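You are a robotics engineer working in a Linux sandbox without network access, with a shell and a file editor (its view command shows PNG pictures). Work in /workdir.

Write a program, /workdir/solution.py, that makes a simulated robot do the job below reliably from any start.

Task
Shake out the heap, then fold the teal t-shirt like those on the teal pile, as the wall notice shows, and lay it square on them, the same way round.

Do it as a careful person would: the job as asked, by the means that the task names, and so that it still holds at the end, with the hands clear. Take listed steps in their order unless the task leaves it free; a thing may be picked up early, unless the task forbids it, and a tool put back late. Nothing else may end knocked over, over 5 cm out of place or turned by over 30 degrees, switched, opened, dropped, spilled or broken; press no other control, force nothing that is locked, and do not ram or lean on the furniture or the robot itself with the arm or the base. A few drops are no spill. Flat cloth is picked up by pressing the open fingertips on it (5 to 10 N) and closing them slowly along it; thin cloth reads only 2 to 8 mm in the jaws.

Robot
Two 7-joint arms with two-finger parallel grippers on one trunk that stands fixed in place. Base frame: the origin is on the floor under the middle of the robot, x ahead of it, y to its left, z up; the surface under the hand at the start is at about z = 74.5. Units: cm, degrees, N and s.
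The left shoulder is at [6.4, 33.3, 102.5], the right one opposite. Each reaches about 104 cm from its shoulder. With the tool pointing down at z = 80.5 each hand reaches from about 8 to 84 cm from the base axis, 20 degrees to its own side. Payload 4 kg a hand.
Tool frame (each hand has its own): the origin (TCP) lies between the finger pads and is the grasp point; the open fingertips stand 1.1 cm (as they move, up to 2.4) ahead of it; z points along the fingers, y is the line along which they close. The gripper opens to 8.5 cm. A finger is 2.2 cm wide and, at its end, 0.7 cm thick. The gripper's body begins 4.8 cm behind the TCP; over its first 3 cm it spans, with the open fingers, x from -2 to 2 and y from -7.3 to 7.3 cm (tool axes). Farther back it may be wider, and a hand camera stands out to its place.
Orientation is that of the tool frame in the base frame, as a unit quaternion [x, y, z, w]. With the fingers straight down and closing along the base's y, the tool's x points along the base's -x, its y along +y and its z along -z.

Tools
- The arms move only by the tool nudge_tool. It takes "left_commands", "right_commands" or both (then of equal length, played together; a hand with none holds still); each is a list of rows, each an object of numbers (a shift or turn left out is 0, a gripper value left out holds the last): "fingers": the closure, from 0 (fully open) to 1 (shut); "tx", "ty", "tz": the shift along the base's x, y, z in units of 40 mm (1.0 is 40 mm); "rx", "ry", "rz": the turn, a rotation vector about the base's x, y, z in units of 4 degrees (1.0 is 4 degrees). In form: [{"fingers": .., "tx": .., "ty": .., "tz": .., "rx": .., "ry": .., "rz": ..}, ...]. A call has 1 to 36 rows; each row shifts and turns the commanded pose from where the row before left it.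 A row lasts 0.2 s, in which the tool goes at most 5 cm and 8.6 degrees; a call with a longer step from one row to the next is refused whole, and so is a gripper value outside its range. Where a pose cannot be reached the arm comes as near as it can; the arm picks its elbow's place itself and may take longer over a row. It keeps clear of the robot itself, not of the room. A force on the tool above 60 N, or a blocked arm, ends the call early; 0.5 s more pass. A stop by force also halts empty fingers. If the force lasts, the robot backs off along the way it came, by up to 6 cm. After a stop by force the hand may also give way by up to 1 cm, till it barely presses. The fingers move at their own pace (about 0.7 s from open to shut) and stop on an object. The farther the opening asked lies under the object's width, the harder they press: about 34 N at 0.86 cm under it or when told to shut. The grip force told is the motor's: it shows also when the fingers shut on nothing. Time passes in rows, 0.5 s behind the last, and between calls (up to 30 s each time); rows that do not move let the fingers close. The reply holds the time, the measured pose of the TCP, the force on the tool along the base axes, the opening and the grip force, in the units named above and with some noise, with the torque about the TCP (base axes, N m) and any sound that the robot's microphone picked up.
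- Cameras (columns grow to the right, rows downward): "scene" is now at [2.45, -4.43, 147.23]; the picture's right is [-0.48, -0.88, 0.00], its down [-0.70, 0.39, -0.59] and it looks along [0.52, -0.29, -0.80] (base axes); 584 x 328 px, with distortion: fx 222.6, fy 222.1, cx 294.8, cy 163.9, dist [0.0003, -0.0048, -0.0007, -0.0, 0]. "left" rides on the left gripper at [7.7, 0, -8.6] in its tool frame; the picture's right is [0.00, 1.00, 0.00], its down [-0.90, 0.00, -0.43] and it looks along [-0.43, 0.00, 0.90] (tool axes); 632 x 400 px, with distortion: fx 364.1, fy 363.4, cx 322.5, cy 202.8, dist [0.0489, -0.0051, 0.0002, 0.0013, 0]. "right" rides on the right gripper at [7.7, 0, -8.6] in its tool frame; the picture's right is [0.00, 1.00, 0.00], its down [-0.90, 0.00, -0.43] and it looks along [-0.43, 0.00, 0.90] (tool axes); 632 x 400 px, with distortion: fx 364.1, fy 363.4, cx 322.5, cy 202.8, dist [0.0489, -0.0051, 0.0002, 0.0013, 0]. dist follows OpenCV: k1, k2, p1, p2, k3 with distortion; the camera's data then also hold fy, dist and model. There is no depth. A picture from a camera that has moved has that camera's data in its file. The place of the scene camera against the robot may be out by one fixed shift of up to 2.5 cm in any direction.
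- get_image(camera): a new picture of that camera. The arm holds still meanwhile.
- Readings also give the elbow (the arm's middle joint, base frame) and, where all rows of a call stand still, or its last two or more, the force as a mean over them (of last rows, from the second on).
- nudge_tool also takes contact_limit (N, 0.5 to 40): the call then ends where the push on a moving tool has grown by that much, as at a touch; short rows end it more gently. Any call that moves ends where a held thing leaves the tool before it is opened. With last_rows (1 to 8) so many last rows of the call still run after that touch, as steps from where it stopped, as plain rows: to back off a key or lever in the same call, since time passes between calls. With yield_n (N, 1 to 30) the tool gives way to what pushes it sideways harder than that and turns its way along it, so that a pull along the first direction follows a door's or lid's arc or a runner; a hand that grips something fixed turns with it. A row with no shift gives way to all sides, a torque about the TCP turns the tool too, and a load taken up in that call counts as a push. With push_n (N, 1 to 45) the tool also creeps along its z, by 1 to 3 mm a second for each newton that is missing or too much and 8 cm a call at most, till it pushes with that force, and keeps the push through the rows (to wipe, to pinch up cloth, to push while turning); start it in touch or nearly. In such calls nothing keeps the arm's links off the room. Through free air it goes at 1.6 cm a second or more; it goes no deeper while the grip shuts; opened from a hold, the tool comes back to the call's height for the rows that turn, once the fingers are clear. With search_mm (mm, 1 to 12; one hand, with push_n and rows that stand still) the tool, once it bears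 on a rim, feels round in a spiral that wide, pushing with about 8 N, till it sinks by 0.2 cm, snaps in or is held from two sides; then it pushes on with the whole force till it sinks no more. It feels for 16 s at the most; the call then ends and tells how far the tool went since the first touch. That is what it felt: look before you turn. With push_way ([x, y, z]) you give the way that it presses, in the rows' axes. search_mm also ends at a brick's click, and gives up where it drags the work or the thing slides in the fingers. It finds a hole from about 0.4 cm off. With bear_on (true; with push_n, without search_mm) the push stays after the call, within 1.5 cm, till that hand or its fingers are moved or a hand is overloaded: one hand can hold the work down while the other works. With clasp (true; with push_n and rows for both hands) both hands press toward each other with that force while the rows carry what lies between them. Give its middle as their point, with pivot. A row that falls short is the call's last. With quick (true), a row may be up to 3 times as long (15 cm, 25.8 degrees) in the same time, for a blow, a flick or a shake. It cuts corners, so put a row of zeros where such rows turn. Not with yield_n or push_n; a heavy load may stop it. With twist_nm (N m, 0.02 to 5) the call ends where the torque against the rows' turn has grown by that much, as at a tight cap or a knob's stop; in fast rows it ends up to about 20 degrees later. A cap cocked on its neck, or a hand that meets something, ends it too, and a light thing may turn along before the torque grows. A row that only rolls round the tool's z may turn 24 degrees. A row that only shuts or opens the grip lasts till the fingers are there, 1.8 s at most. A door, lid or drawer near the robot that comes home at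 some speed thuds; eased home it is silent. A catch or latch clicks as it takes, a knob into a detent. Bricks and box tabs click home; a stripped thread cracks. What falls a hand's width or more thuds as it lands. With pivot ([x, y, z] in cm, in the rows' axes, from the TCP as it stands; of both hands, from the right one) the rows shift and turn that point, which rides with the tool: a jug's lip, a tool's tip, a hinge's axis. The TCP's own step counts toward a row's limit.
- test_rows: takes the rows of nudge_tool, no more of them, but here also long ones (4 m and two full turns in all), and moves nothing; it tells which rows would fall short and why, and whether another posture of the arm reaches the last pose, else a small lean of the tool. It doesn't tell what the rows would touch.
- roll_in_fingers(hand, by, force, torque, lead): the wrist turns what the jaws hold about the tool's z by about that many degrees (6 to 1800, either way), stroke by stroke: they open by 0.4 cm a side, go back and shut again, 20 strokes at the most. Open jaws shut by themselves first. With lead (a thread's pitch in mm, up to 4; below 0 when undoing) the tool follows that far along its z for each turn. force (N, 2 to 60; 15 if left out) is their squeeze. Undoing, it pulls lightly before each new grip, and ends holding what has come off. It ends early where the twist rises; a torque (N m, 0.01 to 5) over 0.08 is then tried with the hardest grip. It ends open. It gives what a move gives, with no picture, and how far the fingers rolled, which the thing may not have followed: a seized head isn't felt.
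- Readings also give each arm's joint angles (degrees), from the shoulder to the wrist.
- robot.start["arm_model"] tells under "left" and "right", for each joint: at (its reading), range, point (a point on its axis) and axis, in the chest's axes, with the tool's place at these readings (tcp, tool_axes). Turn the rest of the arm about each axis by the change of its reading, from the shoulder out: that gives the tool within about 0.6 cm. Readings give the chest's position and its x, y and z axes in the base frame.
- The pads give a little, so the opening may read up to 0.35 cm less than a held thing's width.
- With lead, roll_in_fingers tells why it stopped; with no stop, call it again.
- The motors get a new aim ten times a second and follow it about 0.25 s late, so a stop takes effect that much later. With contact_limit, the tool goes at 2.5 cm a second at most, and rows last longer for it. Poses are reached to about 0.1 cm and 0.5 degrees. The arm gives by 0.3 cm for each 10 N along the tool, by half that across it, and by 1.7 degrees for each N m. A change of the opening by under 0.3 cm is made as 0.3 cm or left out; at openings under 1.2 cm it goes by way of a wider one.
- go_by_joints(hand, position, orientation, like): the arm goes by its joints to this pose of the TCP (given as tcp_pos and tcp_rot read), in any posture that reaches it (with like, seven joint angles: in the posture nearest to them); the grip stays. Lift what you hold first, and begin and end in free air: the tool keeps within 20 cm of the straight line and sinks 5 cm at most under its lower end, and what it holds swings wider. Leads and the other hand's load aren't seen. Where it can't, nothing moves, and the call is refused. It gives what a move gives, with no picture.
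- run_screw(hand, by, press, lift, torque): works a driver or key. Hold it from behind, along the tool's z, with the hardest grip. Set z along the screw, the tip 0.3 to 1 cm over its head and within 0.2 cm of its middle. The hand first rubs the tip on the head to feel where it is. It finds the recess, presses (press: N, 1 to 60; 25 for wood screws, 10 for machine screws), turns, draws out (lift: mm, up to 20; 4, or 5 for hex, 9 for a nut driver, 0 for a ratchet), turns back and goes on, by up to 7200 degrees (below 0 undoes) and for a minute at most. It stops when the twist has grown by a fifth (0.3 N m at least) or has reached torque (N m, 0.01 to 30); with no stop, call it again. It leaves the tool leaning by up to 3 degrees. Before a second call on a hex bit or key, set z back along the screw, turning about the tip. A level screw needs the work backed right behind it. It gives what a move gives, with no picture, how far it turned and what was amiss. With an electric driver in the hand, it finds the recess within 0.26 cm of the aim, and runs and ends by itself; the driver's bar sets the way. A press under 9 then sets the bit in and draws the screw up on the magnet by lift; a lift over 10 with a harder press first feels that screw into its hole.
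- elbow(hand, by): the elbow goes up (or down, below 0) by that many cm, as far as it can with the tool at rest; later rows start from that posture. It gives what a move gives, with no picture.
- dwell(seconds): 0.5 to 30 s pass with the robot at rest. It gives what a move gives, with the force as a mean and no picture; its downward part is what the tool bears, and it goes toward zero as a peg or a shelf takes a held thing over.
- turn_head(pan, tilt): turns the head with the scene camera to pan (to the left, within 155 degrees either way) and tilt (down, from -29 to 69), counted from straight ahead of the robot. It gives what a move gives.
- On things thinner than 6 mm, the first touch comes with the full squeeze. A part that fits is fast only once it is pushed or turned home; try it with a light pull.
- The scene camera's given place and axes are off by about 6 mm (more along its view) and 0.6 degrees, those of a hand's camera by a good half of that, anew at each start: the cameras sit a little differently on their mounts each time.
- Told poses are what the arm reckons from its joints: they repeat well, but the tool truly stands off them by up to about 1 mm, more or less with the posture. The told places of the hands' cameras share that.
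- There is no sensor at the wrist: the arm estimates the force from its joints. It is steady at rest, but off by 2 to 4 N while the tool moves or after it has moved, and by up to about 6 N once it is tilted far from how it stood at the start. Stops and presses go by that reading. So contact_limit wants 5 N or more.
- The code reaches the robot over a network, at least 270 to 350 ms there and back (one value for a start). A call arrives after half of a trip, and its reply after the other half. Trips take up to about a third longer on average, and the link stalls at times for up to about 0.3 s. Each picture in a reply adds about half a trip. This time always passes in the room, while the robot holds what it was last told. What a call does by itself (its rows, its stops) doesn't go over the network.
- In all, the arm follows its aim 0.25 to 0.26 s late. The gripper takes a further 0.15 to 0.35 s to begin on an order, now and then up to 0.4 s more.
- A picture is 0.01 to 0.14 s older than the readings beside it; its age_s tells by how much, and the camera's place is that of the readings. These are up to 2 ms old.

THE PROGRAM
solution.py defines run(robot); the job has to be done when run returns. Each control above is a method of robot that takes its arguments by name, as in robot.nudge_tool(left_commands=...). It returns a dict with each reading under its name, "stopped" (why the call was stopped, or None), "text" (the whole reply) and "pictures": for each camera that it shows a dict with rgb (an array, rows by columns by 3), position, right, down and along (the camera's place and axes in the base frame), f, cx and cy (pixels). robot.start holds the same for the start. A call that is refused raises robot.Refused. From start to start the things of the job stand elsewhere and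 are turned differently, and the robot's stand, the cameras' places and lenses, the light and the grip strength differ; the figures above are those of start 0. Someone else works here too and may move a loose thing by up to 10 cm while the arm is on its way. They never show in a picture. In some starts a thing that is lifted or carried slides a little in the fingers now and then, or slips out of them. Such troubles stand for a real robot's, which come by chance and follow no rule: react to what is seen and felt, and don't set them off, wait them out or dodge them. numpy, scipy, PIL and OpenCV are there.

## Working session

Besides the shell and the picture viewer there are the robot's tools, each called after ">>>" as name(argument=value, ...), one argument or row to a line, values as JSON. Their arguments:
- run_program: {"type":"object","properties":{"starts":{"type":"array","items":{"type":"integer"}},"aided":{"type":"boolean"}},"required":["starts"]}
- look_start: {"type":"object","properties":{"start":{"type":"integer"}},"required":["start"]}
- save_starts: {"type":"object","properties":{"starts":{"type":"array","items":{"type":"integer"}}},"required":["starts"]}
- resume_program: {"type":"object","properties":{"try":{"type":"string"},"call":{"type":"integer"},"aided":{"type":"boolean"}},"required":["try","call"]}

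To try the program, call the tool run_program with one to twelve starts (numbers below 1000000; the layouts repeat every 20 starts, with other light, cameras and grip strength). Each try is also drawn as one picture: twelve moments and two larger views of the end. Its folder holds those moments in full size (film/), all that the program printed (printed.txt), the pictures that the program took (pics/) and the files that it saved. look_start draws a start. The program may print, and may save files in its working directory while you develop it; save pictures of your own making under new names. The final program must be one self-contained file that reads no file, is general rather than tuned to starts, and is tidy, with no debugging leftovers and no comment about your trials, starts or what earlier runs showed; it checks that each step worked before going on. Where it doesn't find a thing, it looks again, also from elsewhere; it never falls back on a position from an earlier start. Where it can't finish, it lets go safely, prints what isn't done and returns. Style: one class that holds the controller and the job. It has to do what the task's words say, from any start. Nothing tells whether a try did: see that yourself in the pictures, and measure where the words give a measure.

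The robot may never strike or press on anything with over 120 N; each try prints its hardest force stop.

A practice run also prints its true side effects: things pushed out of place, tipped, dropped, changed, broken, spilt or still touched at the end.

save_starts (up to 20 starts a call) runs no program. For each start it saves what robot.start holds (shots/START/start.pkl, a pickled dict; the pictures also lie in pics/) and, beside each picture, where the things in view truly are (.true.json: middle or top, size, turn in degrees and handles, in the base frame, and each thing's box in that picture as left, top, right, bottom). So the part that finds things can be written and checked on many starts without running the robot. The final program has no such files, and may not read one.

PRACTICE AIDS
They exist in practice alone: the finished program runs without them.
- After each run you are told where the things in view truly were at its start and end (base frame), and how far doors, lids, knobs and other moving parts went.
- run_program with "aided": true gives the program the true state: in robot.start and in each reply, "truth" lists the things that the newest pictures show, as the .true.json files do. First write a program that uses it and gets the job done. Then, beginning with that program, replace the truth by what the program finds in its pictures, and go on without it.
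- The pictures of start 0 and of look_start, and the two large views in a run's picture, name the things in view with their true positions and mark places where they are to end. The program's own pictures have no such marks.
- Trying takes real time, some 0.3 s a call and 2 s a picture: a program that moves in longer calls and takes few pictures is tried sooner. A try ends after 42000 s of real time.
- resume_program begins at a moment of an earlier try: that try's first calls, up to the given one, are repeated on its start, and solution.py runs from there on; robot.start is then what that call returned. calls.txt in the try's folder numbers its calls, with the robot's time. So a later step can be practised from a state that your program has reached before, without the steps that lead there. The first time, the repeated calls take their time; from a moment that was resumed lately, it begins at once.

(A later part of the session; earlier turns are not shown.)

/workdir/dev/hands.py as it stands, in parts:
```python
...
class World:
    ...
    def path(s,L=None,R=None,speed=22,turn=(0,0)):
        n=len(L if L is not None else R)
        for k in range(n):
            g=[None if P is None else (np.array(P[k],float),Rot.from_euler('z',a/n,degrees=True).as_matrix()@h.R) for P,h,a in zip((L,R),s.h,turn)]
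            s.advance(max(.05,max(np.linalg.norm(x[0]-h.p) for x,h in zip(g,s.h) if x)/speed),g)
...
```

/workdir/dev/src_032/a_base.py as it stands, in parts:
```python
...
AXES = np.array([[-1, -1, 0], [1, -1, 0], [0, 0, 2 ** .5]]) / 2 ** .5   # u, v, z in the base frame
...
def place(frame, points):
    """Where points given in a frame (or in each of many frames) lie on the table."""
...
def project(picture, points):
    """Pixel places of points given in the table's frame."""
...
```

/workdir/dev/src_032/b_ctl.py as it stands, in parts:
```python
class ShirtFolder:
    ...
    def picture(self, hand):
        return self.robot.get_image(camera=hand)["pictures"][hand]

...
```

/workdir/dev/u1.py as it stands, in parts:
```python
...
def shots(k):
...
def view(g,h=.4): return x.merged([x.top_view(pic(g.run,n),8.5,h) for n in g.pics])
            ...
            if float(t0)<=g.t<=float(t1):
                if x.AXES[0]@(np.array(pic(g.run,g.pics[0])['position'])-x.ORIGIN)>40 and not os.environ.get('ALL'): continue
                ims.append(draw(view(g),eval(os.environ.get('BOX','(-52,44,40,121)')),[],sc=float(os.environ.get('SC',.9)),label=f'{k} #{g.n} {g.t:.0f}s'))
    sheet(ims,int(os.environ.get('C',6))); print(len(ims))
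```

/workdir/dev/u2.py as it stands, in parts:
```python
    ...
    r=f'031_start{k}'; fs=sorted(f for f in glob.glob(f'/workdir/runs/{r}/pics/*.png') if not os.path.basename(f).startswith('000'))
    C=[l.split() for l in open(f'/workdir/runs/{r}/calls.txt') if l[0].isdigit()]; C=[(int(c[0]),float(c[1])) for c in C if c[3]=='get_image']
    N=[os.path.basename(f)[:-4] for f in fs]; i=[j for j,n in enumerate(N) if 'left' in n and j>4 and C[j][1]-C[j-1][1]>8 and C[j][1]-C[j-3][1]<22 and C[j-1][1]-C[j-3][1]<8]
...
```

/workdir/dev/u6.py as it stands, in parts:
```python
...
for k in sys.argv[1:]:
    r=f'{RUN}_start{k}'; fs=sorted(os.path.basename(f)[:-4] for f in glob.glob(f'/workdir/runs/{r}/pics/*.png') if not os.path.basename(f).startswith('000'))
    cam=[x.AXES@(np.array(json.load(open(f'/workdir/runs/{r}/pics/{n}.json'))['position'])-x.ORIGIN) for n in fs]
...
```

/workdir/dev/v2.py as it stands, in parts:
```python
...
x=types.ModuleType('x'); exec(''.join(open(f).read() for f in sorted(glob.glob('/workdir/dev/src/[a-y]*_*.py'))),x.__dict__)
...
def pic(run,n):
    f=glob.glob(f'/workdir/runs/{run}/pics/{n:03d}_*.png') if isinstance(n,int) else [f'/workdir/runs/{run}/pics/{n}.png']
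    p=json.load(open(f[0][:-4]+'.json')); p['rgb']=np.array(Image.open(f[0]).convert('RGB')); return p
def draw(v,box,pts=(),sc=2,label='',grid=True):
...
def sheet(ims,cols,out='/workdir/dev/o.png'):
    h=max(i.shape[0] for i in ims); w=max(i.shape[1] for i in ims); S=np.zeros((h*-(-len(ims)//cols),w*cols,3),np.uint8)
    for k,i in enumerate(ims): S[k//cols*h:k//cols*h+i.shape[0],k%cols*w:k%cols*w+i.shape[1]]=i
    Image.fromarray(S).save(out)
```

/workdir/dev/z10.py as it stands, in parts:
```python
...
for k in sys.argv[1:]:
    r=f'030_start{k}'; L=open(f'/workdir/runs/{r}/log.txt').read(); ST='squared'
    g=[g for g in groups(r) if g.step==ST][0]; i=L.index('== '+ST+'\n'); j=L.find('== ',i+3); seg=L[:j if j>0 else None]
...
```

```bash
cd /workdir/dev; cat > w1.py <<'EOF'
"""w1.py K...: pile before flip, package, landing, first survey, end (from the log)"""
from v2 import *
import re
RUN=os.environ.get('RUN','032')
ims=[]
def warp(P,fr,h,lab,s=7):
    a_,b=np.meshgrid(np.arange(-20,20,1/s),np.arange(24,-24,-1/s)); c,w=x.project(P,np.dstack([x.place(fr,np.dstack([a_,b])),0*b+h]))
    im=cv2.remap(P['rgb'].astype(np.float32),c,w,cv2.INTER_CUBIC); teal=im[...,1]>im[...,0]*1.3; im=(150*(im/np.median(im[...,1][teal])).clip(0,9)**1.8).clip(0,255).astype(np.uint8)
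    cv2.rectangle(im,(int((20-14.3)*s),int((24-18.25)*s)),(int((20+14.3)*s),int((24+18.25)*s)),(255,0,0)); cv2.putText(im,lab,(3,14),0,.42,(200,0,0)); return im
for k in sys.argv[1:]:
    r=f'{RUN}_start{k}'; T=open(f'/workdir/runs/{r}/log.txt').read()
    fs={int(os.path.basename(f)[:3]):os.path.basename(f)[:-4] for f in glob.glob(f'/workdir/runs/{r}/pics/*_right.png')}
    allp=sorted(f for f in glob.glob(f'/workdir/runs/{r}/pics/*.png') if not os.path.basename(f).startswith('000'))
    nums=[int(n) for n in re.findall(r'#(\d+) pic',T)]
    C=[int(l.split()[0]) for l in open(f'/workdir/runs/{r}/calls.txt') if l[0].isdigit() and l.split()[3]=='get_image']
    name=dict(zip(C,[os.path.basename(f)[:-4] for f in allp]))
    pre,post=T.split('== turn_over')[:2]
    fl=lambda s:np.array([float(v) for v in re.findall(r'-?\d+\.?\d*',s)])
    pile=fl(re.findall(r'fit f2 \[(.*?)\]',pre)[-1]); pk=fl(re.findall(r'box find_package \[(.*?)\]',pre)[-1])
    n0=int(re.findall(r'#(\d+) pic right',pre)[-1]); N=[int(n) for n in re.findall(r'#(\d+) pic right',post.split('== clear_pile')[0])]
    print(k,pile,pk,n0,N)
    end=fl(re.findall(r'fit f2 \[(.*?)\]',post.split('== clear_pile')[0])[-1])
    ims+=[warp(pic(r,name[n0]),pile,3.5,f'{k} pile {pile}'),warp(pic(r,name[N[0]]),pk,1.2,f'package {pk}'),warp(pic(r,name[N[1]]),pile,4.8,'landed'),warp(pic(r,name[N[2]]),pile,4.8,f'#{N[2]}'),warp(pic(r,name[N[3]]),pile,4.8,f'#{N[3]}'),warp(pic(r,name[N[-1]]),end,4.8,f'end {end}')]
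sheet(ims,6)
EOF
python3 w1.py 77 80 81
```

```text
77 [ 8.6 74.7  7.8] [-21.9  71.8   6.5] 77 [79, 85, 92, 93, 95, 97, 100, 102, 104, 106, 109, 111, 113, 115, 120, 126]
80 [ 8.8 74.4  8.3] [-22.   71.9   6. ] 78 [80, 85, 92, 93, 95, 97, 100, 102, 104, 106, 109, 115, 117, 119, 121]
81 [ 8.3 74.5  8.5] [-22.3  71.9   6. ] 78 [80, 86, 93, 94, 96, 98, 101, 103, 105, 107, 112, 118]
```

View /workdir/dev/o.png

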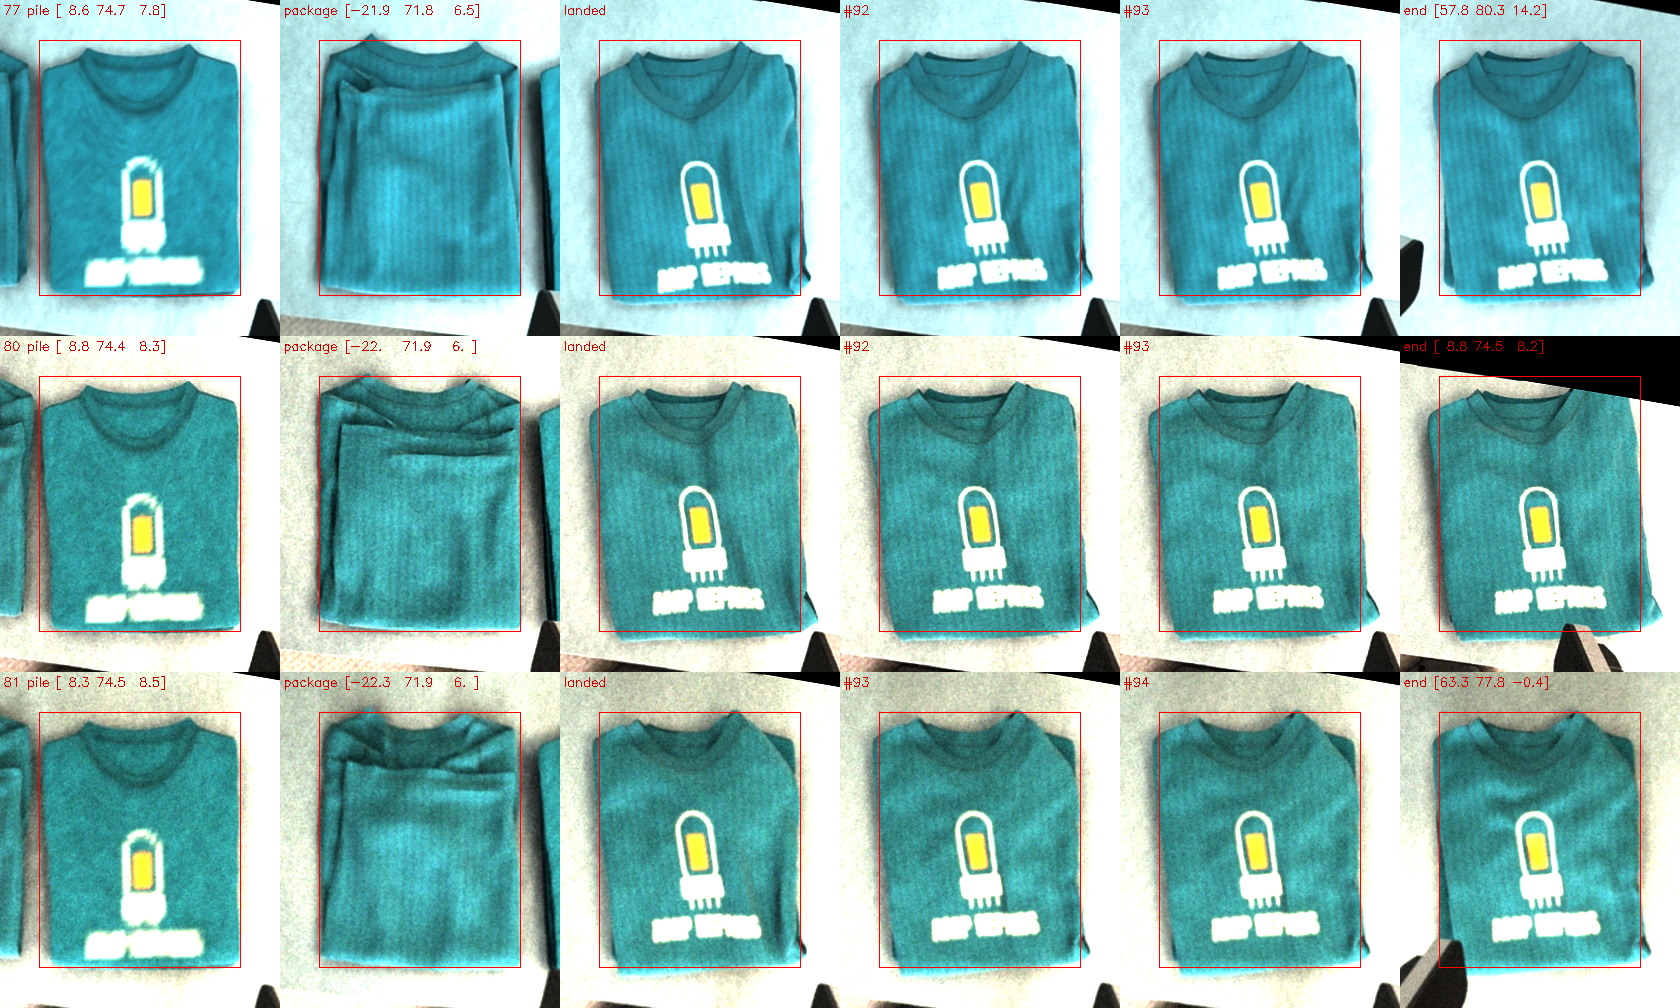

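```bash
cd /workdir/dev; cat > w2.py <<'EOF'
"""w2.py K:t0:t1 ...: looks and scene pictures of a run with a log"""
from u1 import *
ims=[]
for a in sys.argv[1:]:
    k,t0,t1=(a.split(':')+['0','9999'][len(a.split(':'))-1:])
    for g in shots(k):
        if float(t0)<=g.t<=float(t1):
            sc=float(os.environ.get('SC',.9))
            if 'scene' in g.pics[0]:
                im=pic(g.run,g.pics[0])['rgb']; im=cv2.resize(im[:,90:450],(int(384*sc),int(324*sc))); cv2.putText(im,f'{k} {g.t:.0f}s',(3,14),0,.5,(255,0,0)); ims.append(im); continue
            if x.AXES[0]@(np.array(pic(g.run,g.pics[0])['position'])-x.ORIGIN)>40 and not os.environ.get('ALL'): continue
            ims.append(draw(view(g),eval(os.environ.get('BOX','(-52,44,40,121)')),[],sc=sc,label=f'{k} #{g.n} {g.t:.0f}s'))
sheet(ims,int(os.environ.get('C',6))); print(len(ims))
EOF
RUN=032 SC=.85 python3 w2.py 67; grep -v "^#" ../runs/032_start67/log.txt | cut -c1-170
```

```text
16
begin 01:10:39
== clear_pile
   fit f2 [65.  83.7  8.9] 0.91
== return_pile
== hang_and_shake
   grips [('r', [-21.4, 79.9], [0.0, 0.0, 145.0])]
== spread_by_the_ends
   grips [('l', [-28.8, 59.0], [25.0, 15.0, 31.0])]
== lay_by_a_side
   fit f2 [-21.5  15.3 -29.8] 0.9
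   fit f2 [35.  57.  81.4] 0.27
   grips [('r', [-20.2, 76.0], [3.0, 10.0, 75.0])]
== lay_to_the_right
== find_side
   fit f2 [ 5.  52.9  0.2] 0.69
   fit f2 [ 6.5 40.5  3.6] 0.77
   fit f2 [ 5.4 40.2  2.4] 0.78
   side -1 flat False printed 0 slack 13.9
== fold_left_side
   grips [('l', [-19.0, 55.3], [-0.0, 10.0, 90.0]), ('r', [-25.8, 91.9], [-4.0, 12.0, 109.0])]
== find_side
   fit f2 [-17.   49.4  -6.1] 0.95
   fit f2 [-6.6 42.3  8.2] 0.51
   fit f2 [-6.7 42.1  7.5] 0.33
== lay_aside
== let_go
A step went wrong (fold sides: the shirt does not lie open).
== clear_pile
   fit f2 [64.9 83.5  8.5] 0.93
== return_pile
== hang_and_shake
   grips [('r', [19.0, 96.6], [0.0, -0.0, 16.0])]
== spread_by_the_ends
   grips [('l', [-27.2, 74.5], [27.0, 48.0, 61.0])]
== lay_by_a_side
   fit f2 [-22.8  26.8 -40.1] 0.74
   fit f2 [39.9 57.6 70.9] 0.32
   grips [('r', [-10.6, 86.3], [4.0, 9.0, 65.0])]
== lay_to_the_right
== find_side
   fit f2 [12.6 54.5 16.3] 0.91
   fit f2 [15.  48.7 15.8] 0.88
   fit f2 [15.3 48.8 15.9] 0.87
   side -1 flat True printed 110 slack 6.1
   grips [('l', [-10.9, 50.3], [-3.0, 10.0, 106.0]), ('r', [-27.4, 92.1], [-8.0, 13.0, 121.0])]
== lay_to_the_right
== find_side
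   fit f2 [-0.7 55.  -0.9] 0.87
   fit f2 [-2.3 44.8 -5.2] 0.69
   fit f2 [-1.8 44.8 -5.7] 0.64
   side -1 flat False printed 0 slack 8.5
== fold_left_side
   grips [('l', [-23.3, 57.9], [0.0, 11.0, 89.0]), ('r', [-26.3, 100.5], [-5.0, 29.0, 100.0])]
== find_side
   fit f2 [-18.2  52.   -4.7] 0.93
   fit f2 [-14.6  44.5  -0.2] 0.78
   fit f2 [-14.5  44.4  -0.8] 0.82
   side 1 flat True printed 0 slack 5.5
== fold_right_side
   fold_line fold_right_side [-28.2  52.8  -3.2] 0.55
   grips [('l', [5.8, 52.5], [6.0, 14.0, 65.0]), ('r', [14.5, 97.7], [3.0, 10.0, 75.0])]
== lay_to_the_right
== find_side
   fit f2 [-1.8 51.5 -7.1] 0.93
   fit f2 [ 1.1 52.6 -1.4] 0.68
   fit f2 [ 0.5 52.4 -1.1] 0.58
   side -1 flat False printed 0 slack 1.2
== fold_left_side
   grips [('l', [-24.8, 56.9], [1.0, 10.0, 83.0]), ('r', [-26.5, 106.6], [-9.0, 38.0, 104.0])]
LATE
```

View /workdir/dev/o.png

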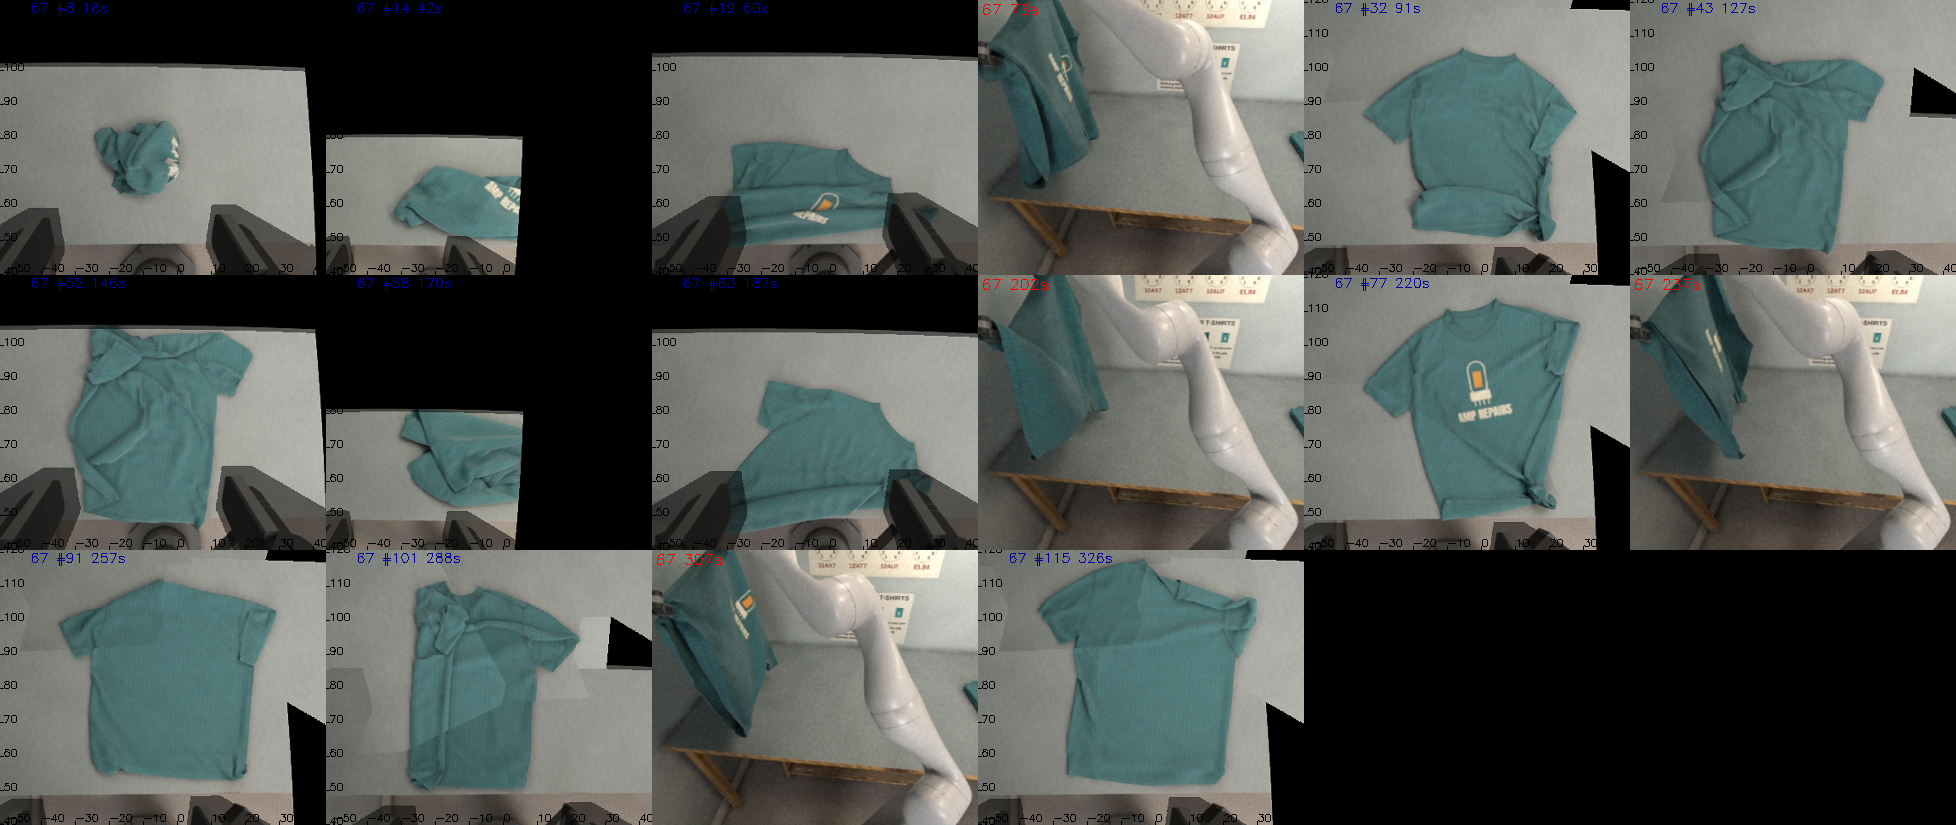

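```bash
cd /workdir/dev; RUN=032 SC=.85 python3 w2.py 73; cp o.png o1.png; grep -v "^#" ../runs/032_start73/log.txt | cut -c1-170; RUN=032 SC=.85 python3 w2.py 76; cp o.png o2.png;  grep -v "^#" ../runs/032_start76/log.txt | cut -c1-170
```

```text
18
begin 01:10:01
== clear_pile
   fit f2 [51.9 76.4 -9.1] 0.86
== return_pile
== hang_and_shake
   grips [('r', [-21.3, 80.1], [0.0, 0.0, 149.0])]
== spread_by_the_ends
   grips [('l', [-33.0, 61.1], [26.0, 21.0, 39.0])]
== lay_by_a_side
   fit f2 [-19.6  16.6 -32.3] 0.9
   fit f2 [40.4 61.8 90. ] 0.28
   grips [('r', [-15.6, 77.2], [3.0, 10.0, 73.0])]
== lay_to_the_right
== find_side
   fit f2 [ 3.5 54.4  1.2] 0.88
   fit f2 [ 2.8 43.  -0.4] 0.74
   fit f2 [ 1.8 42.9 -1.2] 0.82
   side -1 flat True printed 0 slack 10.8
== fold_left_side
   grips [('l', [-20.8, 56.5], [-0.0, 10.0, 91.0]), ('r', [-25.8, 96.5], [-5.0, 19.0, 105.0])]
== find_side
   fit f2 [-15.5  48.8  -2.4] 0.92
   fit f2 [-6.5 42.1  9. ] 0.64
   fit f2 [-5.1 41.8  9.8] 0.52
== lay_aside
== let_go
A step went wrong (fold sides: the shirt does not lie open).
== clear_pile
   fit f2 [52.  76.4 -9.5] 0.91
== return_pile
== hang_and_shake
   grips [('r', [19.3, 96.7], [0.0, -0.0, 18.0])]
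== spread_by_the_ends
   grips [('l', [-32.3, 74.1], [-26.0, 45.0, 120.0])]
== lay_by_a_side
   fit f2 [ -9.5  22.4 -29.4] 0.71
   fit f2 [34.8 36.  59.7] 0.3
   grips [('r', [-8.6, 83.0], [2.0, 10.0, 76.0])]
== lay_to_the_right
== find_side
   fit f2 [ 9.1 52.4  5.5] 0.96
   fit f2 [12.7 51.6  9.2] 0.96
   fit f2 [13.  51.7  9.7] 0.99
   side -1 flat True printed 114 slack 3.0
   grips [('l', [-14.7, 52.7], [-1.0, 10.0, 95.0]), ('r', [-24.4, 99.6], [-9.0, 21.0, 114.0])]
== lay_to_the_right
== find_side
   fit f2 [-1.6 52.1 -2.4] 0.93
   fit f2 [-1.7 52.4 -2.2] 0.9
   fit f2 [-2.4 52.3 -2.9] 0.92
   side -1 flat True printed 0 slack -0.2
== fold_left_side
   grips [('l', [-24.8, 55.6], [0.0, 10.0, 88.0]), ('r', [-28.6, 106.8], [-9.0, 41.0, 103.0])]
== find_side
   fit f2 [-17.6  51.   -5.2] 1.0
   fit f2 [-16.5  51.5  -5.5] 0.96
   fit f2 [-16.2  51.5  -5.2] 0.98
   side 1 flat True printed 0 slack -0.5
== fold_right_side
   fold_line fold_right_side [-29.2  52.   -3.8] 0.18
   grips [('l', [6.3, 51.3], [6.0, 12.0, 65.0]), ('r', [24.3, 97.6], [1.0, 10.0, 86.0])]
== fold_hem
== find_strip
   box find_strip [-12.1  83.1  -3.5] [28.22, 65.49]
   fold_line <genexpr> [-28.2  51.3  -3.5] 0.4
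   fold_line <genexpr> [-1.2 49.7 -5.3] 0.57
   fold_line find_strip [-14.6  50.7 -95.3] 0.15
== hem_up
   grips [('l', [-24.1, 52.2], [0.0, 6.0, 176.0]), ('r', [-5.1, 50.3], [0.0, 6.0, 176.0])]
   fit f2 [-32.3  20.2  -8.6] 0.9
== slide_package
   box find_package [-10.4  66.6  -4. ] [28.88, 36.89]
LATE
34
begin 01:10:01
== clear_pile
   fit f2 [61.4 77.6 -4.2] 0.86
== return_pile
== hang_and_shake
   grips [('r', [-20.8, 79.5], [0.0, 0.0, 146.0])]
== spread_by_the_ends
   grips [('l', [-31.5, 59.6], [-24.0, 15.0, -31.0])]
== lay_by_a_side
   fit f2 [-17.3  18.5 -32.5] 0.86
   fit f2 [42.  59.4 83.9] 0.27
   grips [('r', [-13.1, 79.1], [3.0, 10.0, 72.0])]
== lay_to_the_right
   INJECTED drop right
== lay_aside
== let_go
== let_go
A step went wrong (lay by a side: dropped on purpose).
== clear_pile
   fit f2 [61.4 77.5 -4.4] 0.86
== return_pile
== hang_and_shake
   grips [('r', [-28.0, 62.9], [-0.0, 0.0, 187.0])]
== spread_by_the_ends
   grips [('l', [-24.7, 61.0], [-27.0, 20.0, 143.0])]
== lay_by_a_side
   fit f2 [ -6.3   6.3 -32. ] 0.41
   fit f2 [ 37.1  53.9 108.8] 0.52
== let_go
== lay_aside
== let_go
A step went wrong (lay by a side: the left hand has a sleeve, not the hem).
== clear_pile
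   fit f2 [61.3 77.5 -4.3] 0.86
== return_pile
== hang_and_shake
   grips [('r', [-22.7, 69.0], [0.0, 0.0, 118.0])]
== spread_by_the_ends
   grips [('l', [-33.0, 72.4], [-29.0, 42.0, 125.0])]
== lay_by_a_side
   fit f2 [-34.1  22.6 -58.2] 0.45
   fit f2 [20.6 20.4 57.3] 0.86
== let_go
== lay_aside
== let_go
A step went wrong (lay by a side: the left hand has a sleeve, not the hem).
== clear_pile
   fit f2 [61.4 77.5 -4.4] 0.86
== return_pile
== hang_and_shake
== lay_aside
== let_go
A step went wrong (hang and shake: the shirt is not on the table).
== clear_pile
   fit f2 [61.3 77.5 -4.4] 0.85
== return_pile
== hang_and_shake
== lay_aside
== let_go
A step went wrong (hang and shake: the shirt is not on the table).
== clear_pile
   fit f2 [61.3 77.5 -4.3] 0.85
== return_pile
== hang_and_shake
== lay_aside
== let_go
A step went wrong (hang and shake: the shirt is not on the table).
== clear_pile
   fit f2 [61.4 77.5 -4.3] 0.86
== return_pile
== hang_and_shake
== lay_aside
== let_go
A step went wrong (hang and shake: the shirt is not on the table).
== clear_pile
   fit f2 [61.4 77.5 -4.3] 0.86
== return_pile
== hang_and_shake
== lay_aside
== let_go
A step went wrong (hang and shake: the shirt is not on the table).
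== clear_pile
   fit f2 [61.3 77.5 -4.3] 0.86
== return_pile
== hang_and_shake
== lay_aside
== let_go
A step went wrong (hang and shake: the shirt is not on the table).
== clear_pile
   fit f2 [61.3 77.5 -4.3] 0.85
== return_pile
== hang_and_shake
== lay_aside
== let_go
A step went wrong (hang and shake: the shirt is not on the table).
== clear_pile
   fit f2 [61.3 77.5 -4.2] 0.86
== return_pile
== hang_and_shake
== lay_aside
== let_go
A step went wrong (hang and shake: the shirt is not on the table).
== clear_pile
   fit f2 [61.4 77.5 -4.3] 0.86
== return_pile
== hang_and_shake
== lay_aside
== let_go
A step went wrong (hang and shake: the shirt is not on the table).
== clear_pile
   fit f2 [61.3 77.5 -4.3] 0.85
== return_pile
== hang_and_shake
== lay_aside
== let_go
A step went wrong (hang and shake: the shirt is not on the table).
== clear_pile
   fit f2 [61.3 77.5 -4.3] 0.86
== return_pile
== hang_and_shake
== lay_aside
== let_go
A step went wrong (hang and shake: the shirt is not on the table).
== clear_pile
   fit f2 [61.3 77.5 -4.3] 0.85
== return_pile
== hang_and_shake
LATE
```

View /workdir/dev/o1.png

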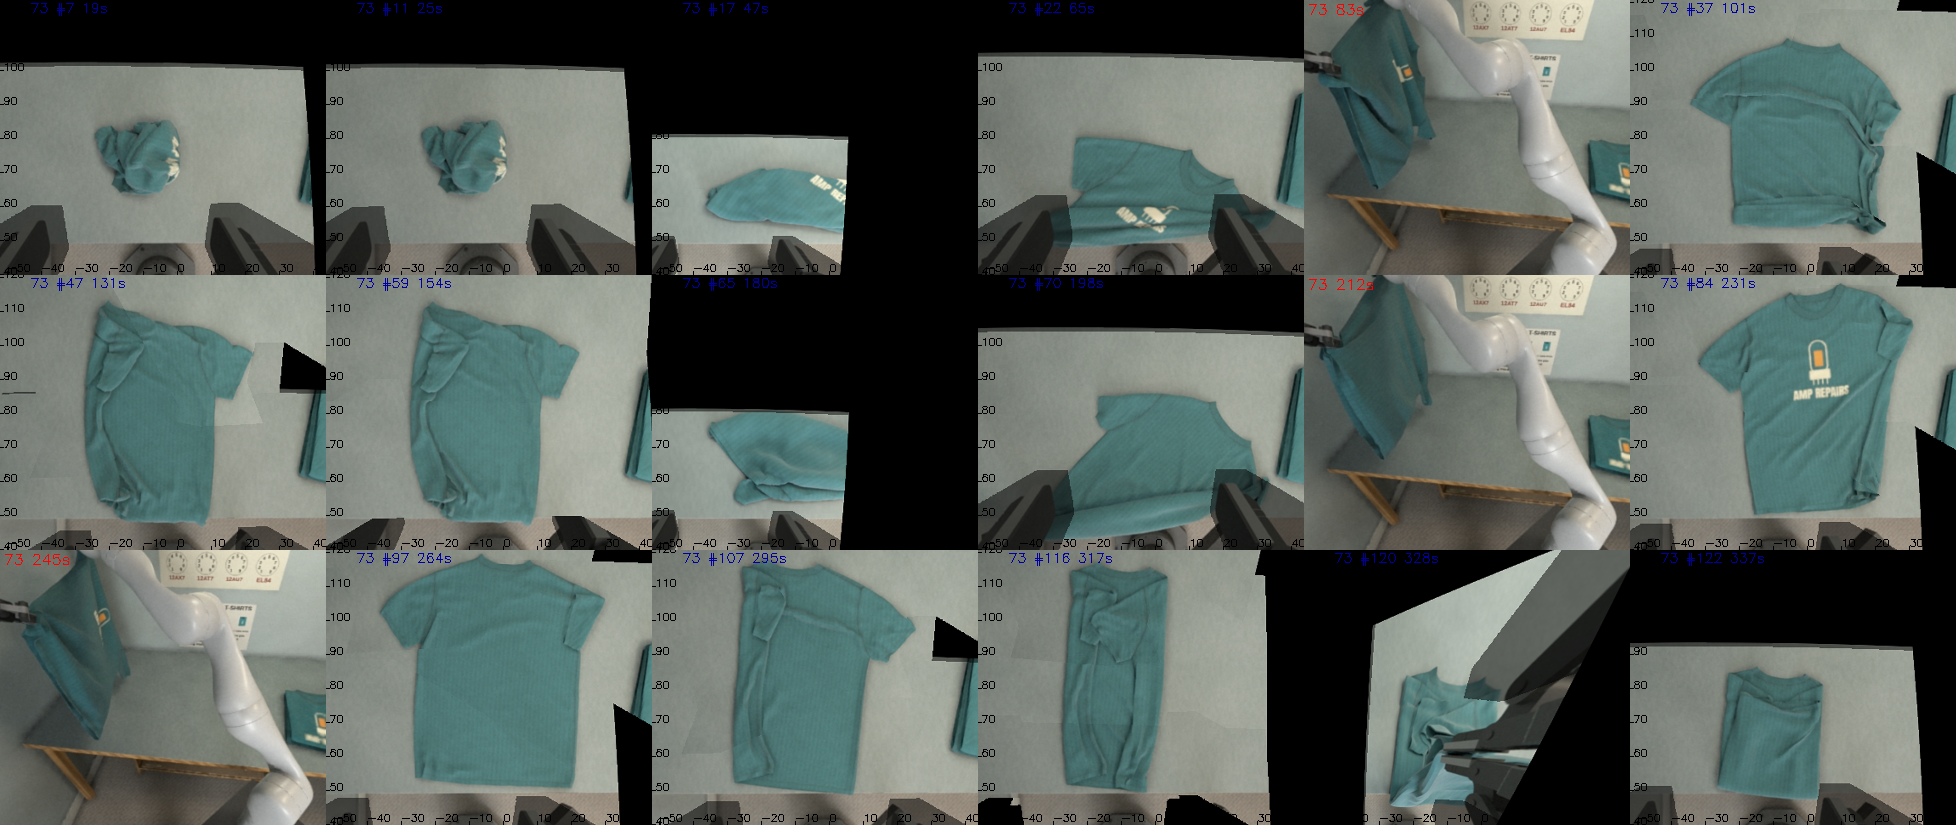

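View /workdir/dev/o2.png

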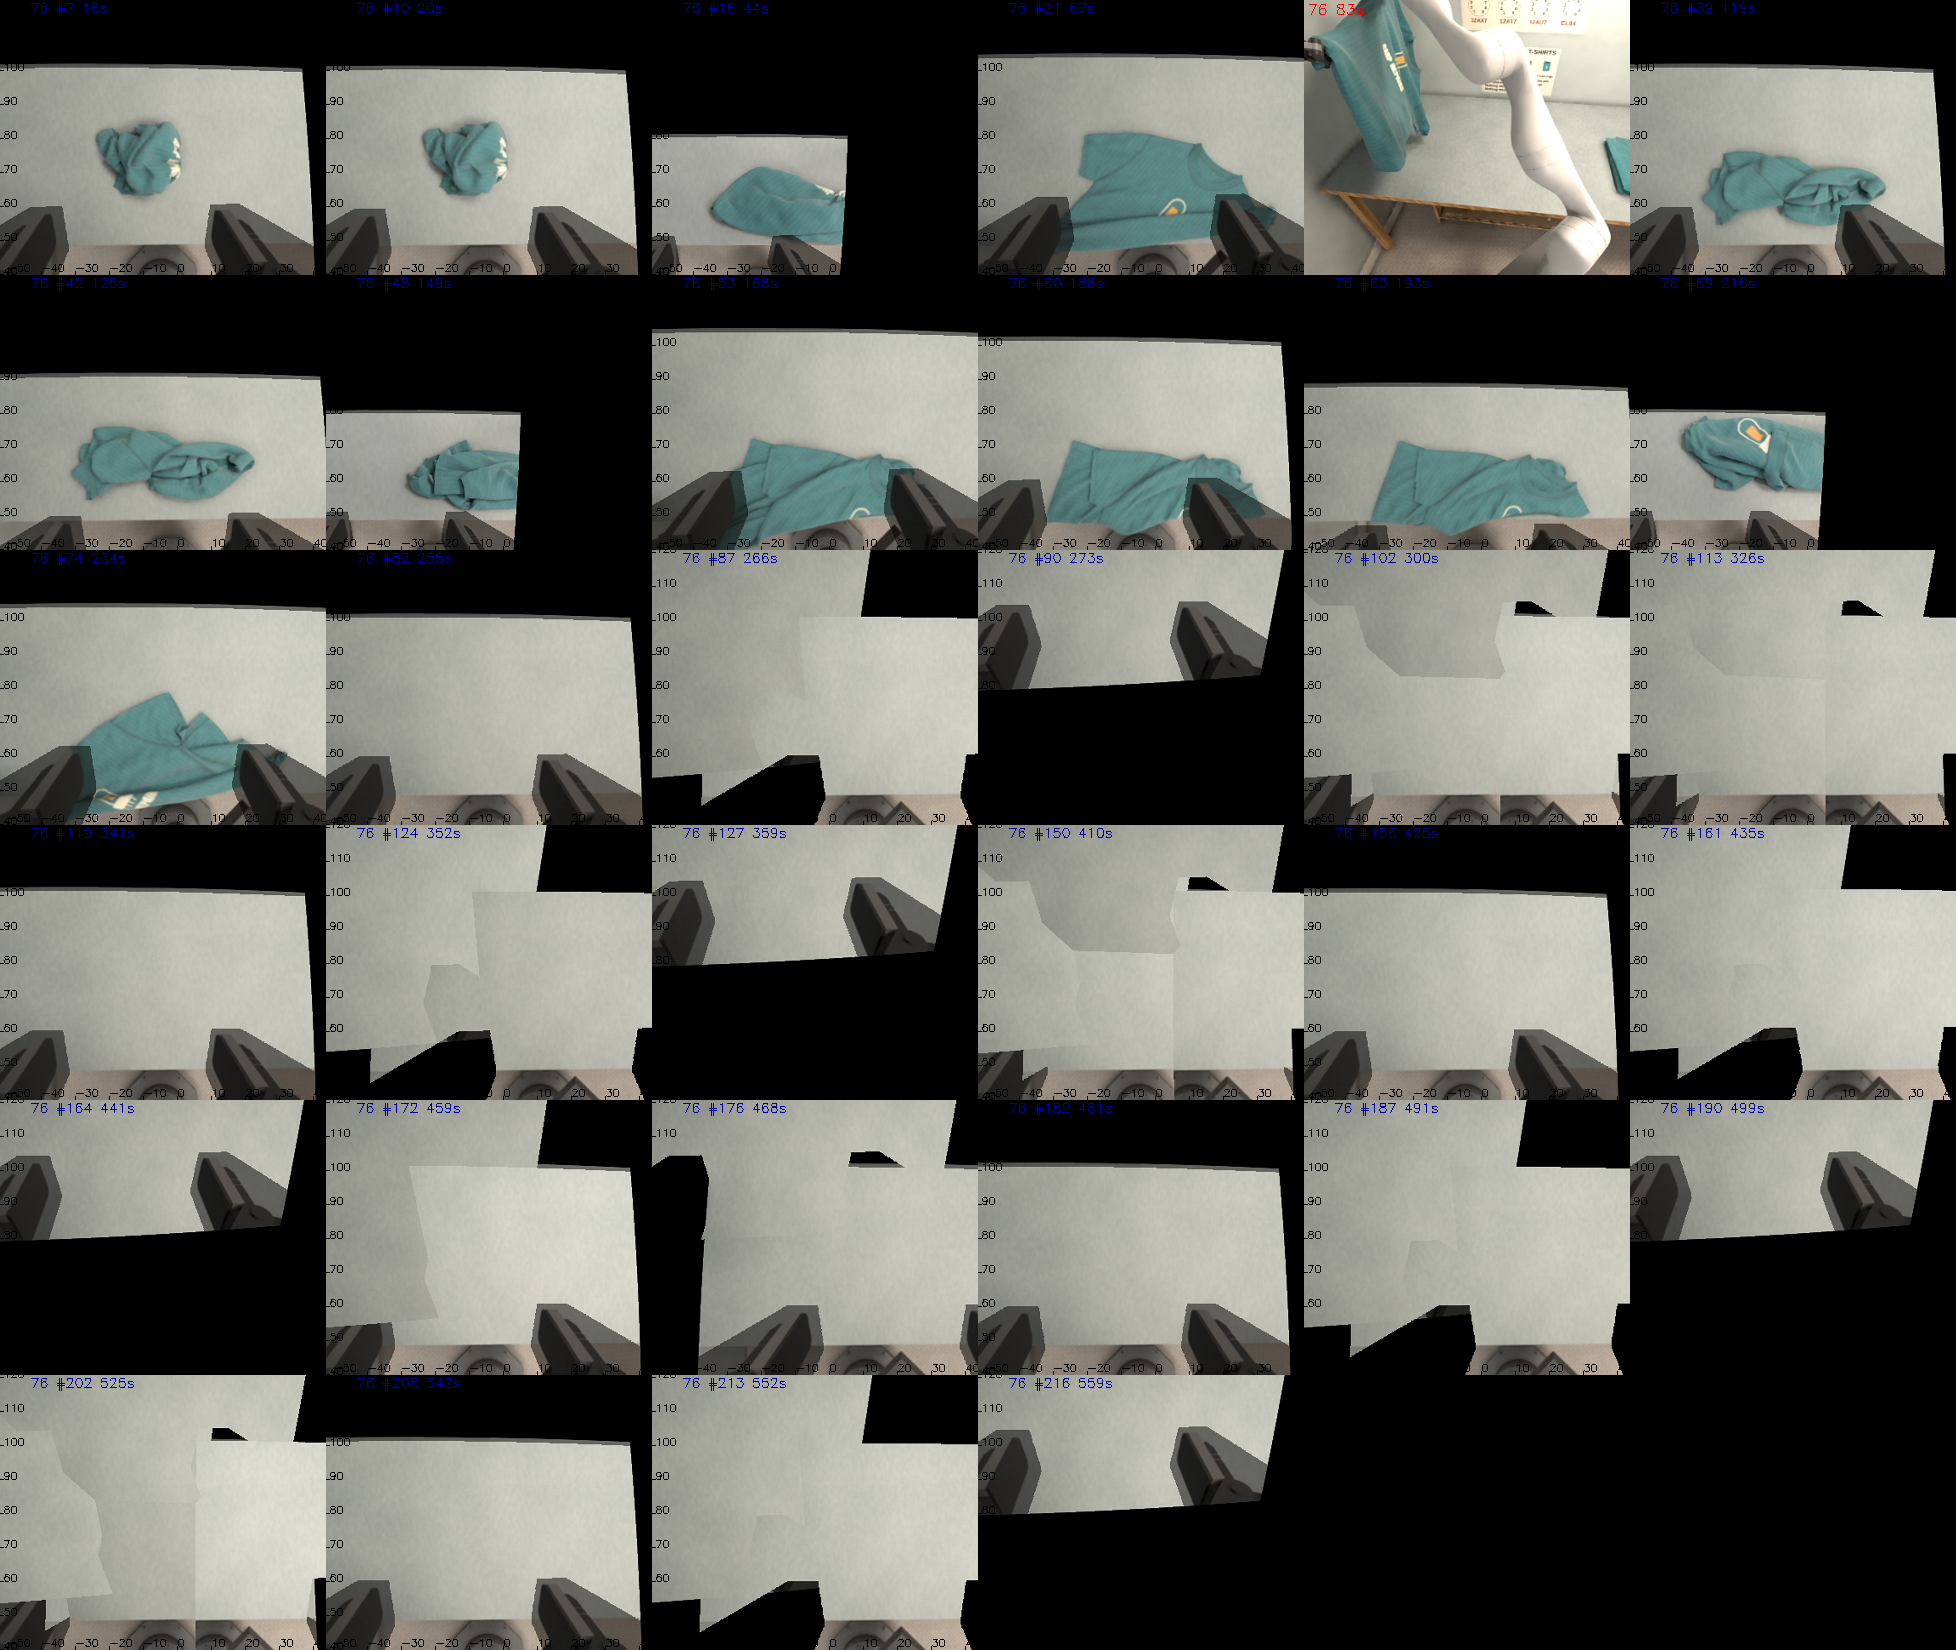

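```bash
cd /workdir/dev; RUN=032 SC=.75 C=7 python3 w2.py 79 84; cp o.png o1.png; for k in 79 84 82; do echo "--- $k"; grep -v "^#\|== let_go\|== lay_aside\|clear_pile\|return_pile" ../runs/032_start$k/log.txt | cut -c1-150; done; RUN=032 SC=.85 python3 w2.py 82; cp o.png o2.png
```

```text
34
--- 79
begin 01:10:01
   fit f2 [49.2 75.5  4.2] 0.88
   fit f2 [49.2 75.5  4.2] 0.88
   fit f2 [49.4 75.6  4.4] 0.93
== hang_and_shake
   grips [('r', [-1.4, 67.3], [0.0, 0.0, 144.0])]
== spread_by_the_ends
   grips [('l', [-32.3, 65.9], [28.0, 31.0, 48.0])]
== lay_by_a_side
   fit f2 [-17.   21.5 -35.7] 0.83
   fit f2 [41.2 54.9 93.7] 0.29
   grips [('r', [-9.5, 81.7], [4.0, 9.0, 69.0])]
== lay_to_the_right
   INJECTED drop left
A step went wrong (lay by a side: dropped on purpose).
   fit f2 [49.4 75.6  4.4] 0.93
== hang_and_shake
   grips [('r', [-33.7, 59.5], [0.0, -0.0, 79.0])]
== spread_by_the_ends
   grips [('l', [-21.3, 67.0], [31.0, 29.0, 43.0])]
== lay_by_a_side
   fit f2 [-20.4  25.7 -42.4] 0.78
   fit f2 [36.9 42.  73.1] 0.29
   grips [('r', [-5.8, 84.6], [5.0, 9.0, 63.0])]
== lay_to_the_right
== find_side
   fit f2 [-1.4 52.8 -4. ] 0.98
   fit f2 [ 3.6 52.1  1.4] 0.89
   fit f2 [ 3.7 52.1  1.5] 0.9
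   side -1 flat True printed 101 slack 3.2
   grips [('l', [-25.0, 57.0], [1.0, 10.0, 86.0]), ('r', [-26.7, 104.6], [-10.0, 34.0, 106.0])]
== lay_to_the_right
== find_side
   fit f2 [-2.9 51.8 -8.8] 0.98
   fit f2 [ -7.3  51.4 -11. ] 0.63
   fit f2 [ -7.9  51.5 -11.7] 0.77
   side -1 flat False printed 0 slack 0.2
== fold_left_side
   grips [('l', [-26.3, 57.9], [2.0, 11.0, 81.0]), ('r', [-25.7, 109.3], [-3.0, 48.0, 94.0])]
== find_side
   fit f2 [-16.5  50.6  -5.5] 0.97
   fit f2 [-17.1  52.5  -6.7] 0.94
   fit f2 [-16.7  52.4  -6. ] 0.96
   side 1 flat True printed 0 slack -1.3
== fold_right_side
   fold_line fold_right_side [-29.1  51.8  -3.1] 0.31
   grips [('l', [7.3, 50.8], [6.0, 12.0, 65.0]), ('r', [17.9, 102.1], [4.0, 9.0, 68.0])]
== lay_to_the_right
== find_side
   fit f2 [-3.4 53.4 -4.8] 0.98
   fit f2 [-4.1 53.9 -4.5] 0.65
   fit f2 [-4.7 53.9 -4.2] 0.55
   side -1 flat False printed 0 slack -0.4
== fold_left_side
   grips [('l', [-27.4, 57.9], [1.0, 11.0, 85.0]), ('r', [-28.8, 109.4], [-9.0, 49.0, 100.0])]
== find_side
LATE
--- 84
begin 01:10:01
   fit f2 [ 62.9  75.9 -14.7] 0.84
== hang_and_shake
   grips [('r', [-20.8, 79.3], [0.0, 0.0, 150.0])]
   INJECTED drop right
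A step went wrong (hang and shake: dropped on purpose).
   fit f2 [ 62.8  76.  -14.8] 0.82
== hang_and_shake
   grips [('r', [-23.5, 72.5], [-0.0, 0.0, 205.0])]
== spread_by_the_ends
A step went wrong (spread by the ends: the shirt was not held by an end).
   fit f2 [ 62.9  75.9 -14.4] 0.83
== hang_and_shake
   grips [('r', [-14.5, 67.9], [0.0, 0.0, 176.0])]
== spread_by_the_ends
   grips [('l', [-26.5, 63.1], [-27.0, 24.0, 139.0])]
== lay_by_a_side
   fit f2 [ 6.3 24.3 -9.4] 0.56
   fit f2 [20.  28.4 42.6] 0.82
A step went wrong (lay by a side: the left hand has a sleeve, not the hem).
   fit f2 [ 62.9  75.9 -14.4] 0.83
== hang_and_shake
   grips [('r', [10.7, 88.5], [0.0, -0.0, 58.0])]
== spread_by_the_ends
   grips [('l', [-24.5, 76.5], [31.0, 56.0, 61.0])]
== lay_by_a_side
   fit f2 [-17.3  22.6 -33.4] 0.57
   fit f2 [37.6 54.8 90.9] 0.36
   grips [('r', [-12.1, 83.1], [3.0, 9.0, 72.0])]
== lay_to_the_right
== find_side
   fit f2 [ 2.1 51.4 -6.1] 0.96
   fit f2 [-0.  45.  -5.9] 0.69
   fit f2 [-0.3 44.8 -5.1] 0.75
   side -1 flat False printed 93 slack 6.7
   grips [('l', [-21.6, 56.4], [1.0, 10.0, 84.0]), ('r', [-23.4, 100.9], [-4.0, 26.0, 99.0])]
== lay_to_the_right
== find_side
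   fit f2 [-4.  52.4 -8.8] 0.94
   fit f2 [ -6.4  45.9 -13.3] 0.81
   fit f2 [ -7.   46.  -13.9] 0.9
   side -1 flat True printed 0 slack 4.9
== fold_left_side
   grips [('l', [-27.1, 58.5], [2.0, 12.0, 81.0]), ('r', [-22.4, 104.4], [-1.0, 33.0, 92.0])]
== find_side
   fit f2 [-20.8  54.7  -5.4] 0.78
   fit f2 [-13.4  49.9   4.4] 0.67
   fit f2 [-12.5  49.9   4.9] 0.64
   side 1 flat False printed 0 slack 1.3
== fold_right_side
   fold_line fold_right_side [-28.6  55.5  -4.6] 0.39
   grips [('l', [1.6, 55.1], [7.0, 14.0, 65.0]), ('r', [11.4, 105.3], [2.0, 12.0, 79.0])]
== lay_to_the_right
== find_side
LATE
--- 82
begin 01:10:39
   fit f2 [66.1 77.8  9.8] 0.89
== hang_and_shake
   grips [('r', [-20.3, 80.3], [0.0, 0.0, 146.0])]
== spread_by_the_ends
   grips [('l', [-34.3, 62.9], [26.0, 25.0, 44.0])]
== lay_by_a_side
   fit f2 [-20.   22.5 -36.9] 0.94
   INJECTED no sleeve
   fit f2 [40.5 51.1 74.5] 0.35
   INJECTED no sleeve
A step went wrong (lay by a side: no sleeve lies free beside the end that is held).
   fit f2 [65.9 77.6  9.3] 0.9
== hang_and_shake
   grips [('r', [-45.4, 61.0], [-4.0, -1.0, 201.0])]
== spread_by_the_ends
   grips [('l', [-32.2, 64.9], [-27.0, 25.0, 137.0])]
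== lay_by_a_side
   fit f2 [-35.   31.9 -68. ] 0.36
   fit f2 [23.4 21.  45.4] 0.88
A step went wrong (lay by a side: the left hand has a sleeve, not the hem).
   fit f2 [65.9 77.6  9.2] 0.9
== hang_and_shake
   grips [('r', [11.1, 80.7], [0.0, -0.0, 57.0])]
== spread_by_the_ends
   grips [('l', [-34.5, 79.1], [-33.0, 56.0, 121.0])]
   ! left hand out of reach, approached as far as the arm can: row 13 (row 13: joint 4 at its end (1 is at the shoulder); short by 1.2 cm and 1.0 degr
   ! left hand out of reach, approached as far as the arm can: row 1 (row 1: joint 4 at its end (1 is at the shoulder); short by 1.2 cm and 1.0 degree
   ! left hand out of reach, approached as far as the arm can: row 1 (row 1: joint 4 at its end (1 is at the shoulder); short by 1.1 cm and 1.0 degree
   ! left hand out of reach, approached as far as the arm can: row 1 (row 1: joint 4 at its end (1 is at the shoulder); short by 1.0 cm and 1.0 degree
   ! left hand out of reach, approached as far as the arm can: row 1 (row 1: joint 4 at its end (1 is at the shoulder); short by 1.1 cm and 1.0 degree
   ! left hand out of reach, approached as far as the arm can: row 1 (row 1: joint 4 at its end (1 is at the shoulder); short by 1.1 cm and 1.0 degree
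   ! left hand out of reach, approached as far as the arm can: row 1 (row 1: joint 4 at its end (1 is at the shoulder); short by 1.1 cm and 1.0 degree
   ! left hand out of reach, approached as far as the arm can: row 1 (row 1: joint 4 at its end (1 is at the shoulder); short by 1.1 cm and 1.0 degree
   ! left hand out of reach, approached as far as the arm can: row 1 (row 1: joint 4 at its end (1 is at the shoulder); short by 1.1 cm and 1.0 degree
   ! left hand out of reach, approached as far as the arm can: row 1 (row 1: joint 4 at its end (1 is at the shoulder); short by 1.1 cm and 1.0 degree
   ! left hand out of reach, approached as far as the arm can: row 1 (row 1: joint 4 at its end (1 is at the shoulder); short by 0.7 cm and 1.0 degree
== lay_by_a_side
   fit f2 [-11.1  24.1 -32.9] 0.72
   fit f2 [39.2 42.6 69.4] 0.29
   grips [('r', [-6.6, 84.6], [3.0, 10.0, 72.0])]
== lay_to_the_right
== find_side
   fit f2 [ -0.9  50.1 -16.1] 0.8
   fit f2 [ 9.8 49.1  4.5] 0.86
   fit f2 [ 9.4 49.   4.5] 0.95
   side -1 flat True printed 92 slack 10.5
   grips [('l', [-23.1, 59.1], [4.0, 12.0, 74.0]), ('r', [-23.3, 100.0], [-8.0, 22.0, 110.0])]
== lay_to_the_right
== find_side
   fit f2 [-2.4 48.4 -9.3] 0.86
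   fit f2 [-1.2 46.9 -4.1] 0.75
   fit f2 [-2.8 46.8 -5.6] 0.72
   side -1 flat False printed 0 slack 3.7
== fold_left_side
   grips [('l', [-25.5, 54.8], [2.0, 10.0, 81.0]), ('r', [-26.3, 102.1], [-6.0, 30.0, 101.0])]
== find_side
   fit f2 [-21.1  54.4  -7.3] 0.61
   fit f2 [-15.7  48.2  -2.8] 0.83
   fit f2 [-14.9  48.   -2.2] 0.84
   side 1 flat True printed 0 slack 3.9
== fold_right_side
   fold_line fold_right_side [-30.6  55.6  -7.3] 0.35
   grips [('l', [5.0, 53.6], [7.0, 14.0, 63.0]), ('r', [22.7, 95.7], [1.0, 10.0, 83.0])]
LATE
17
```

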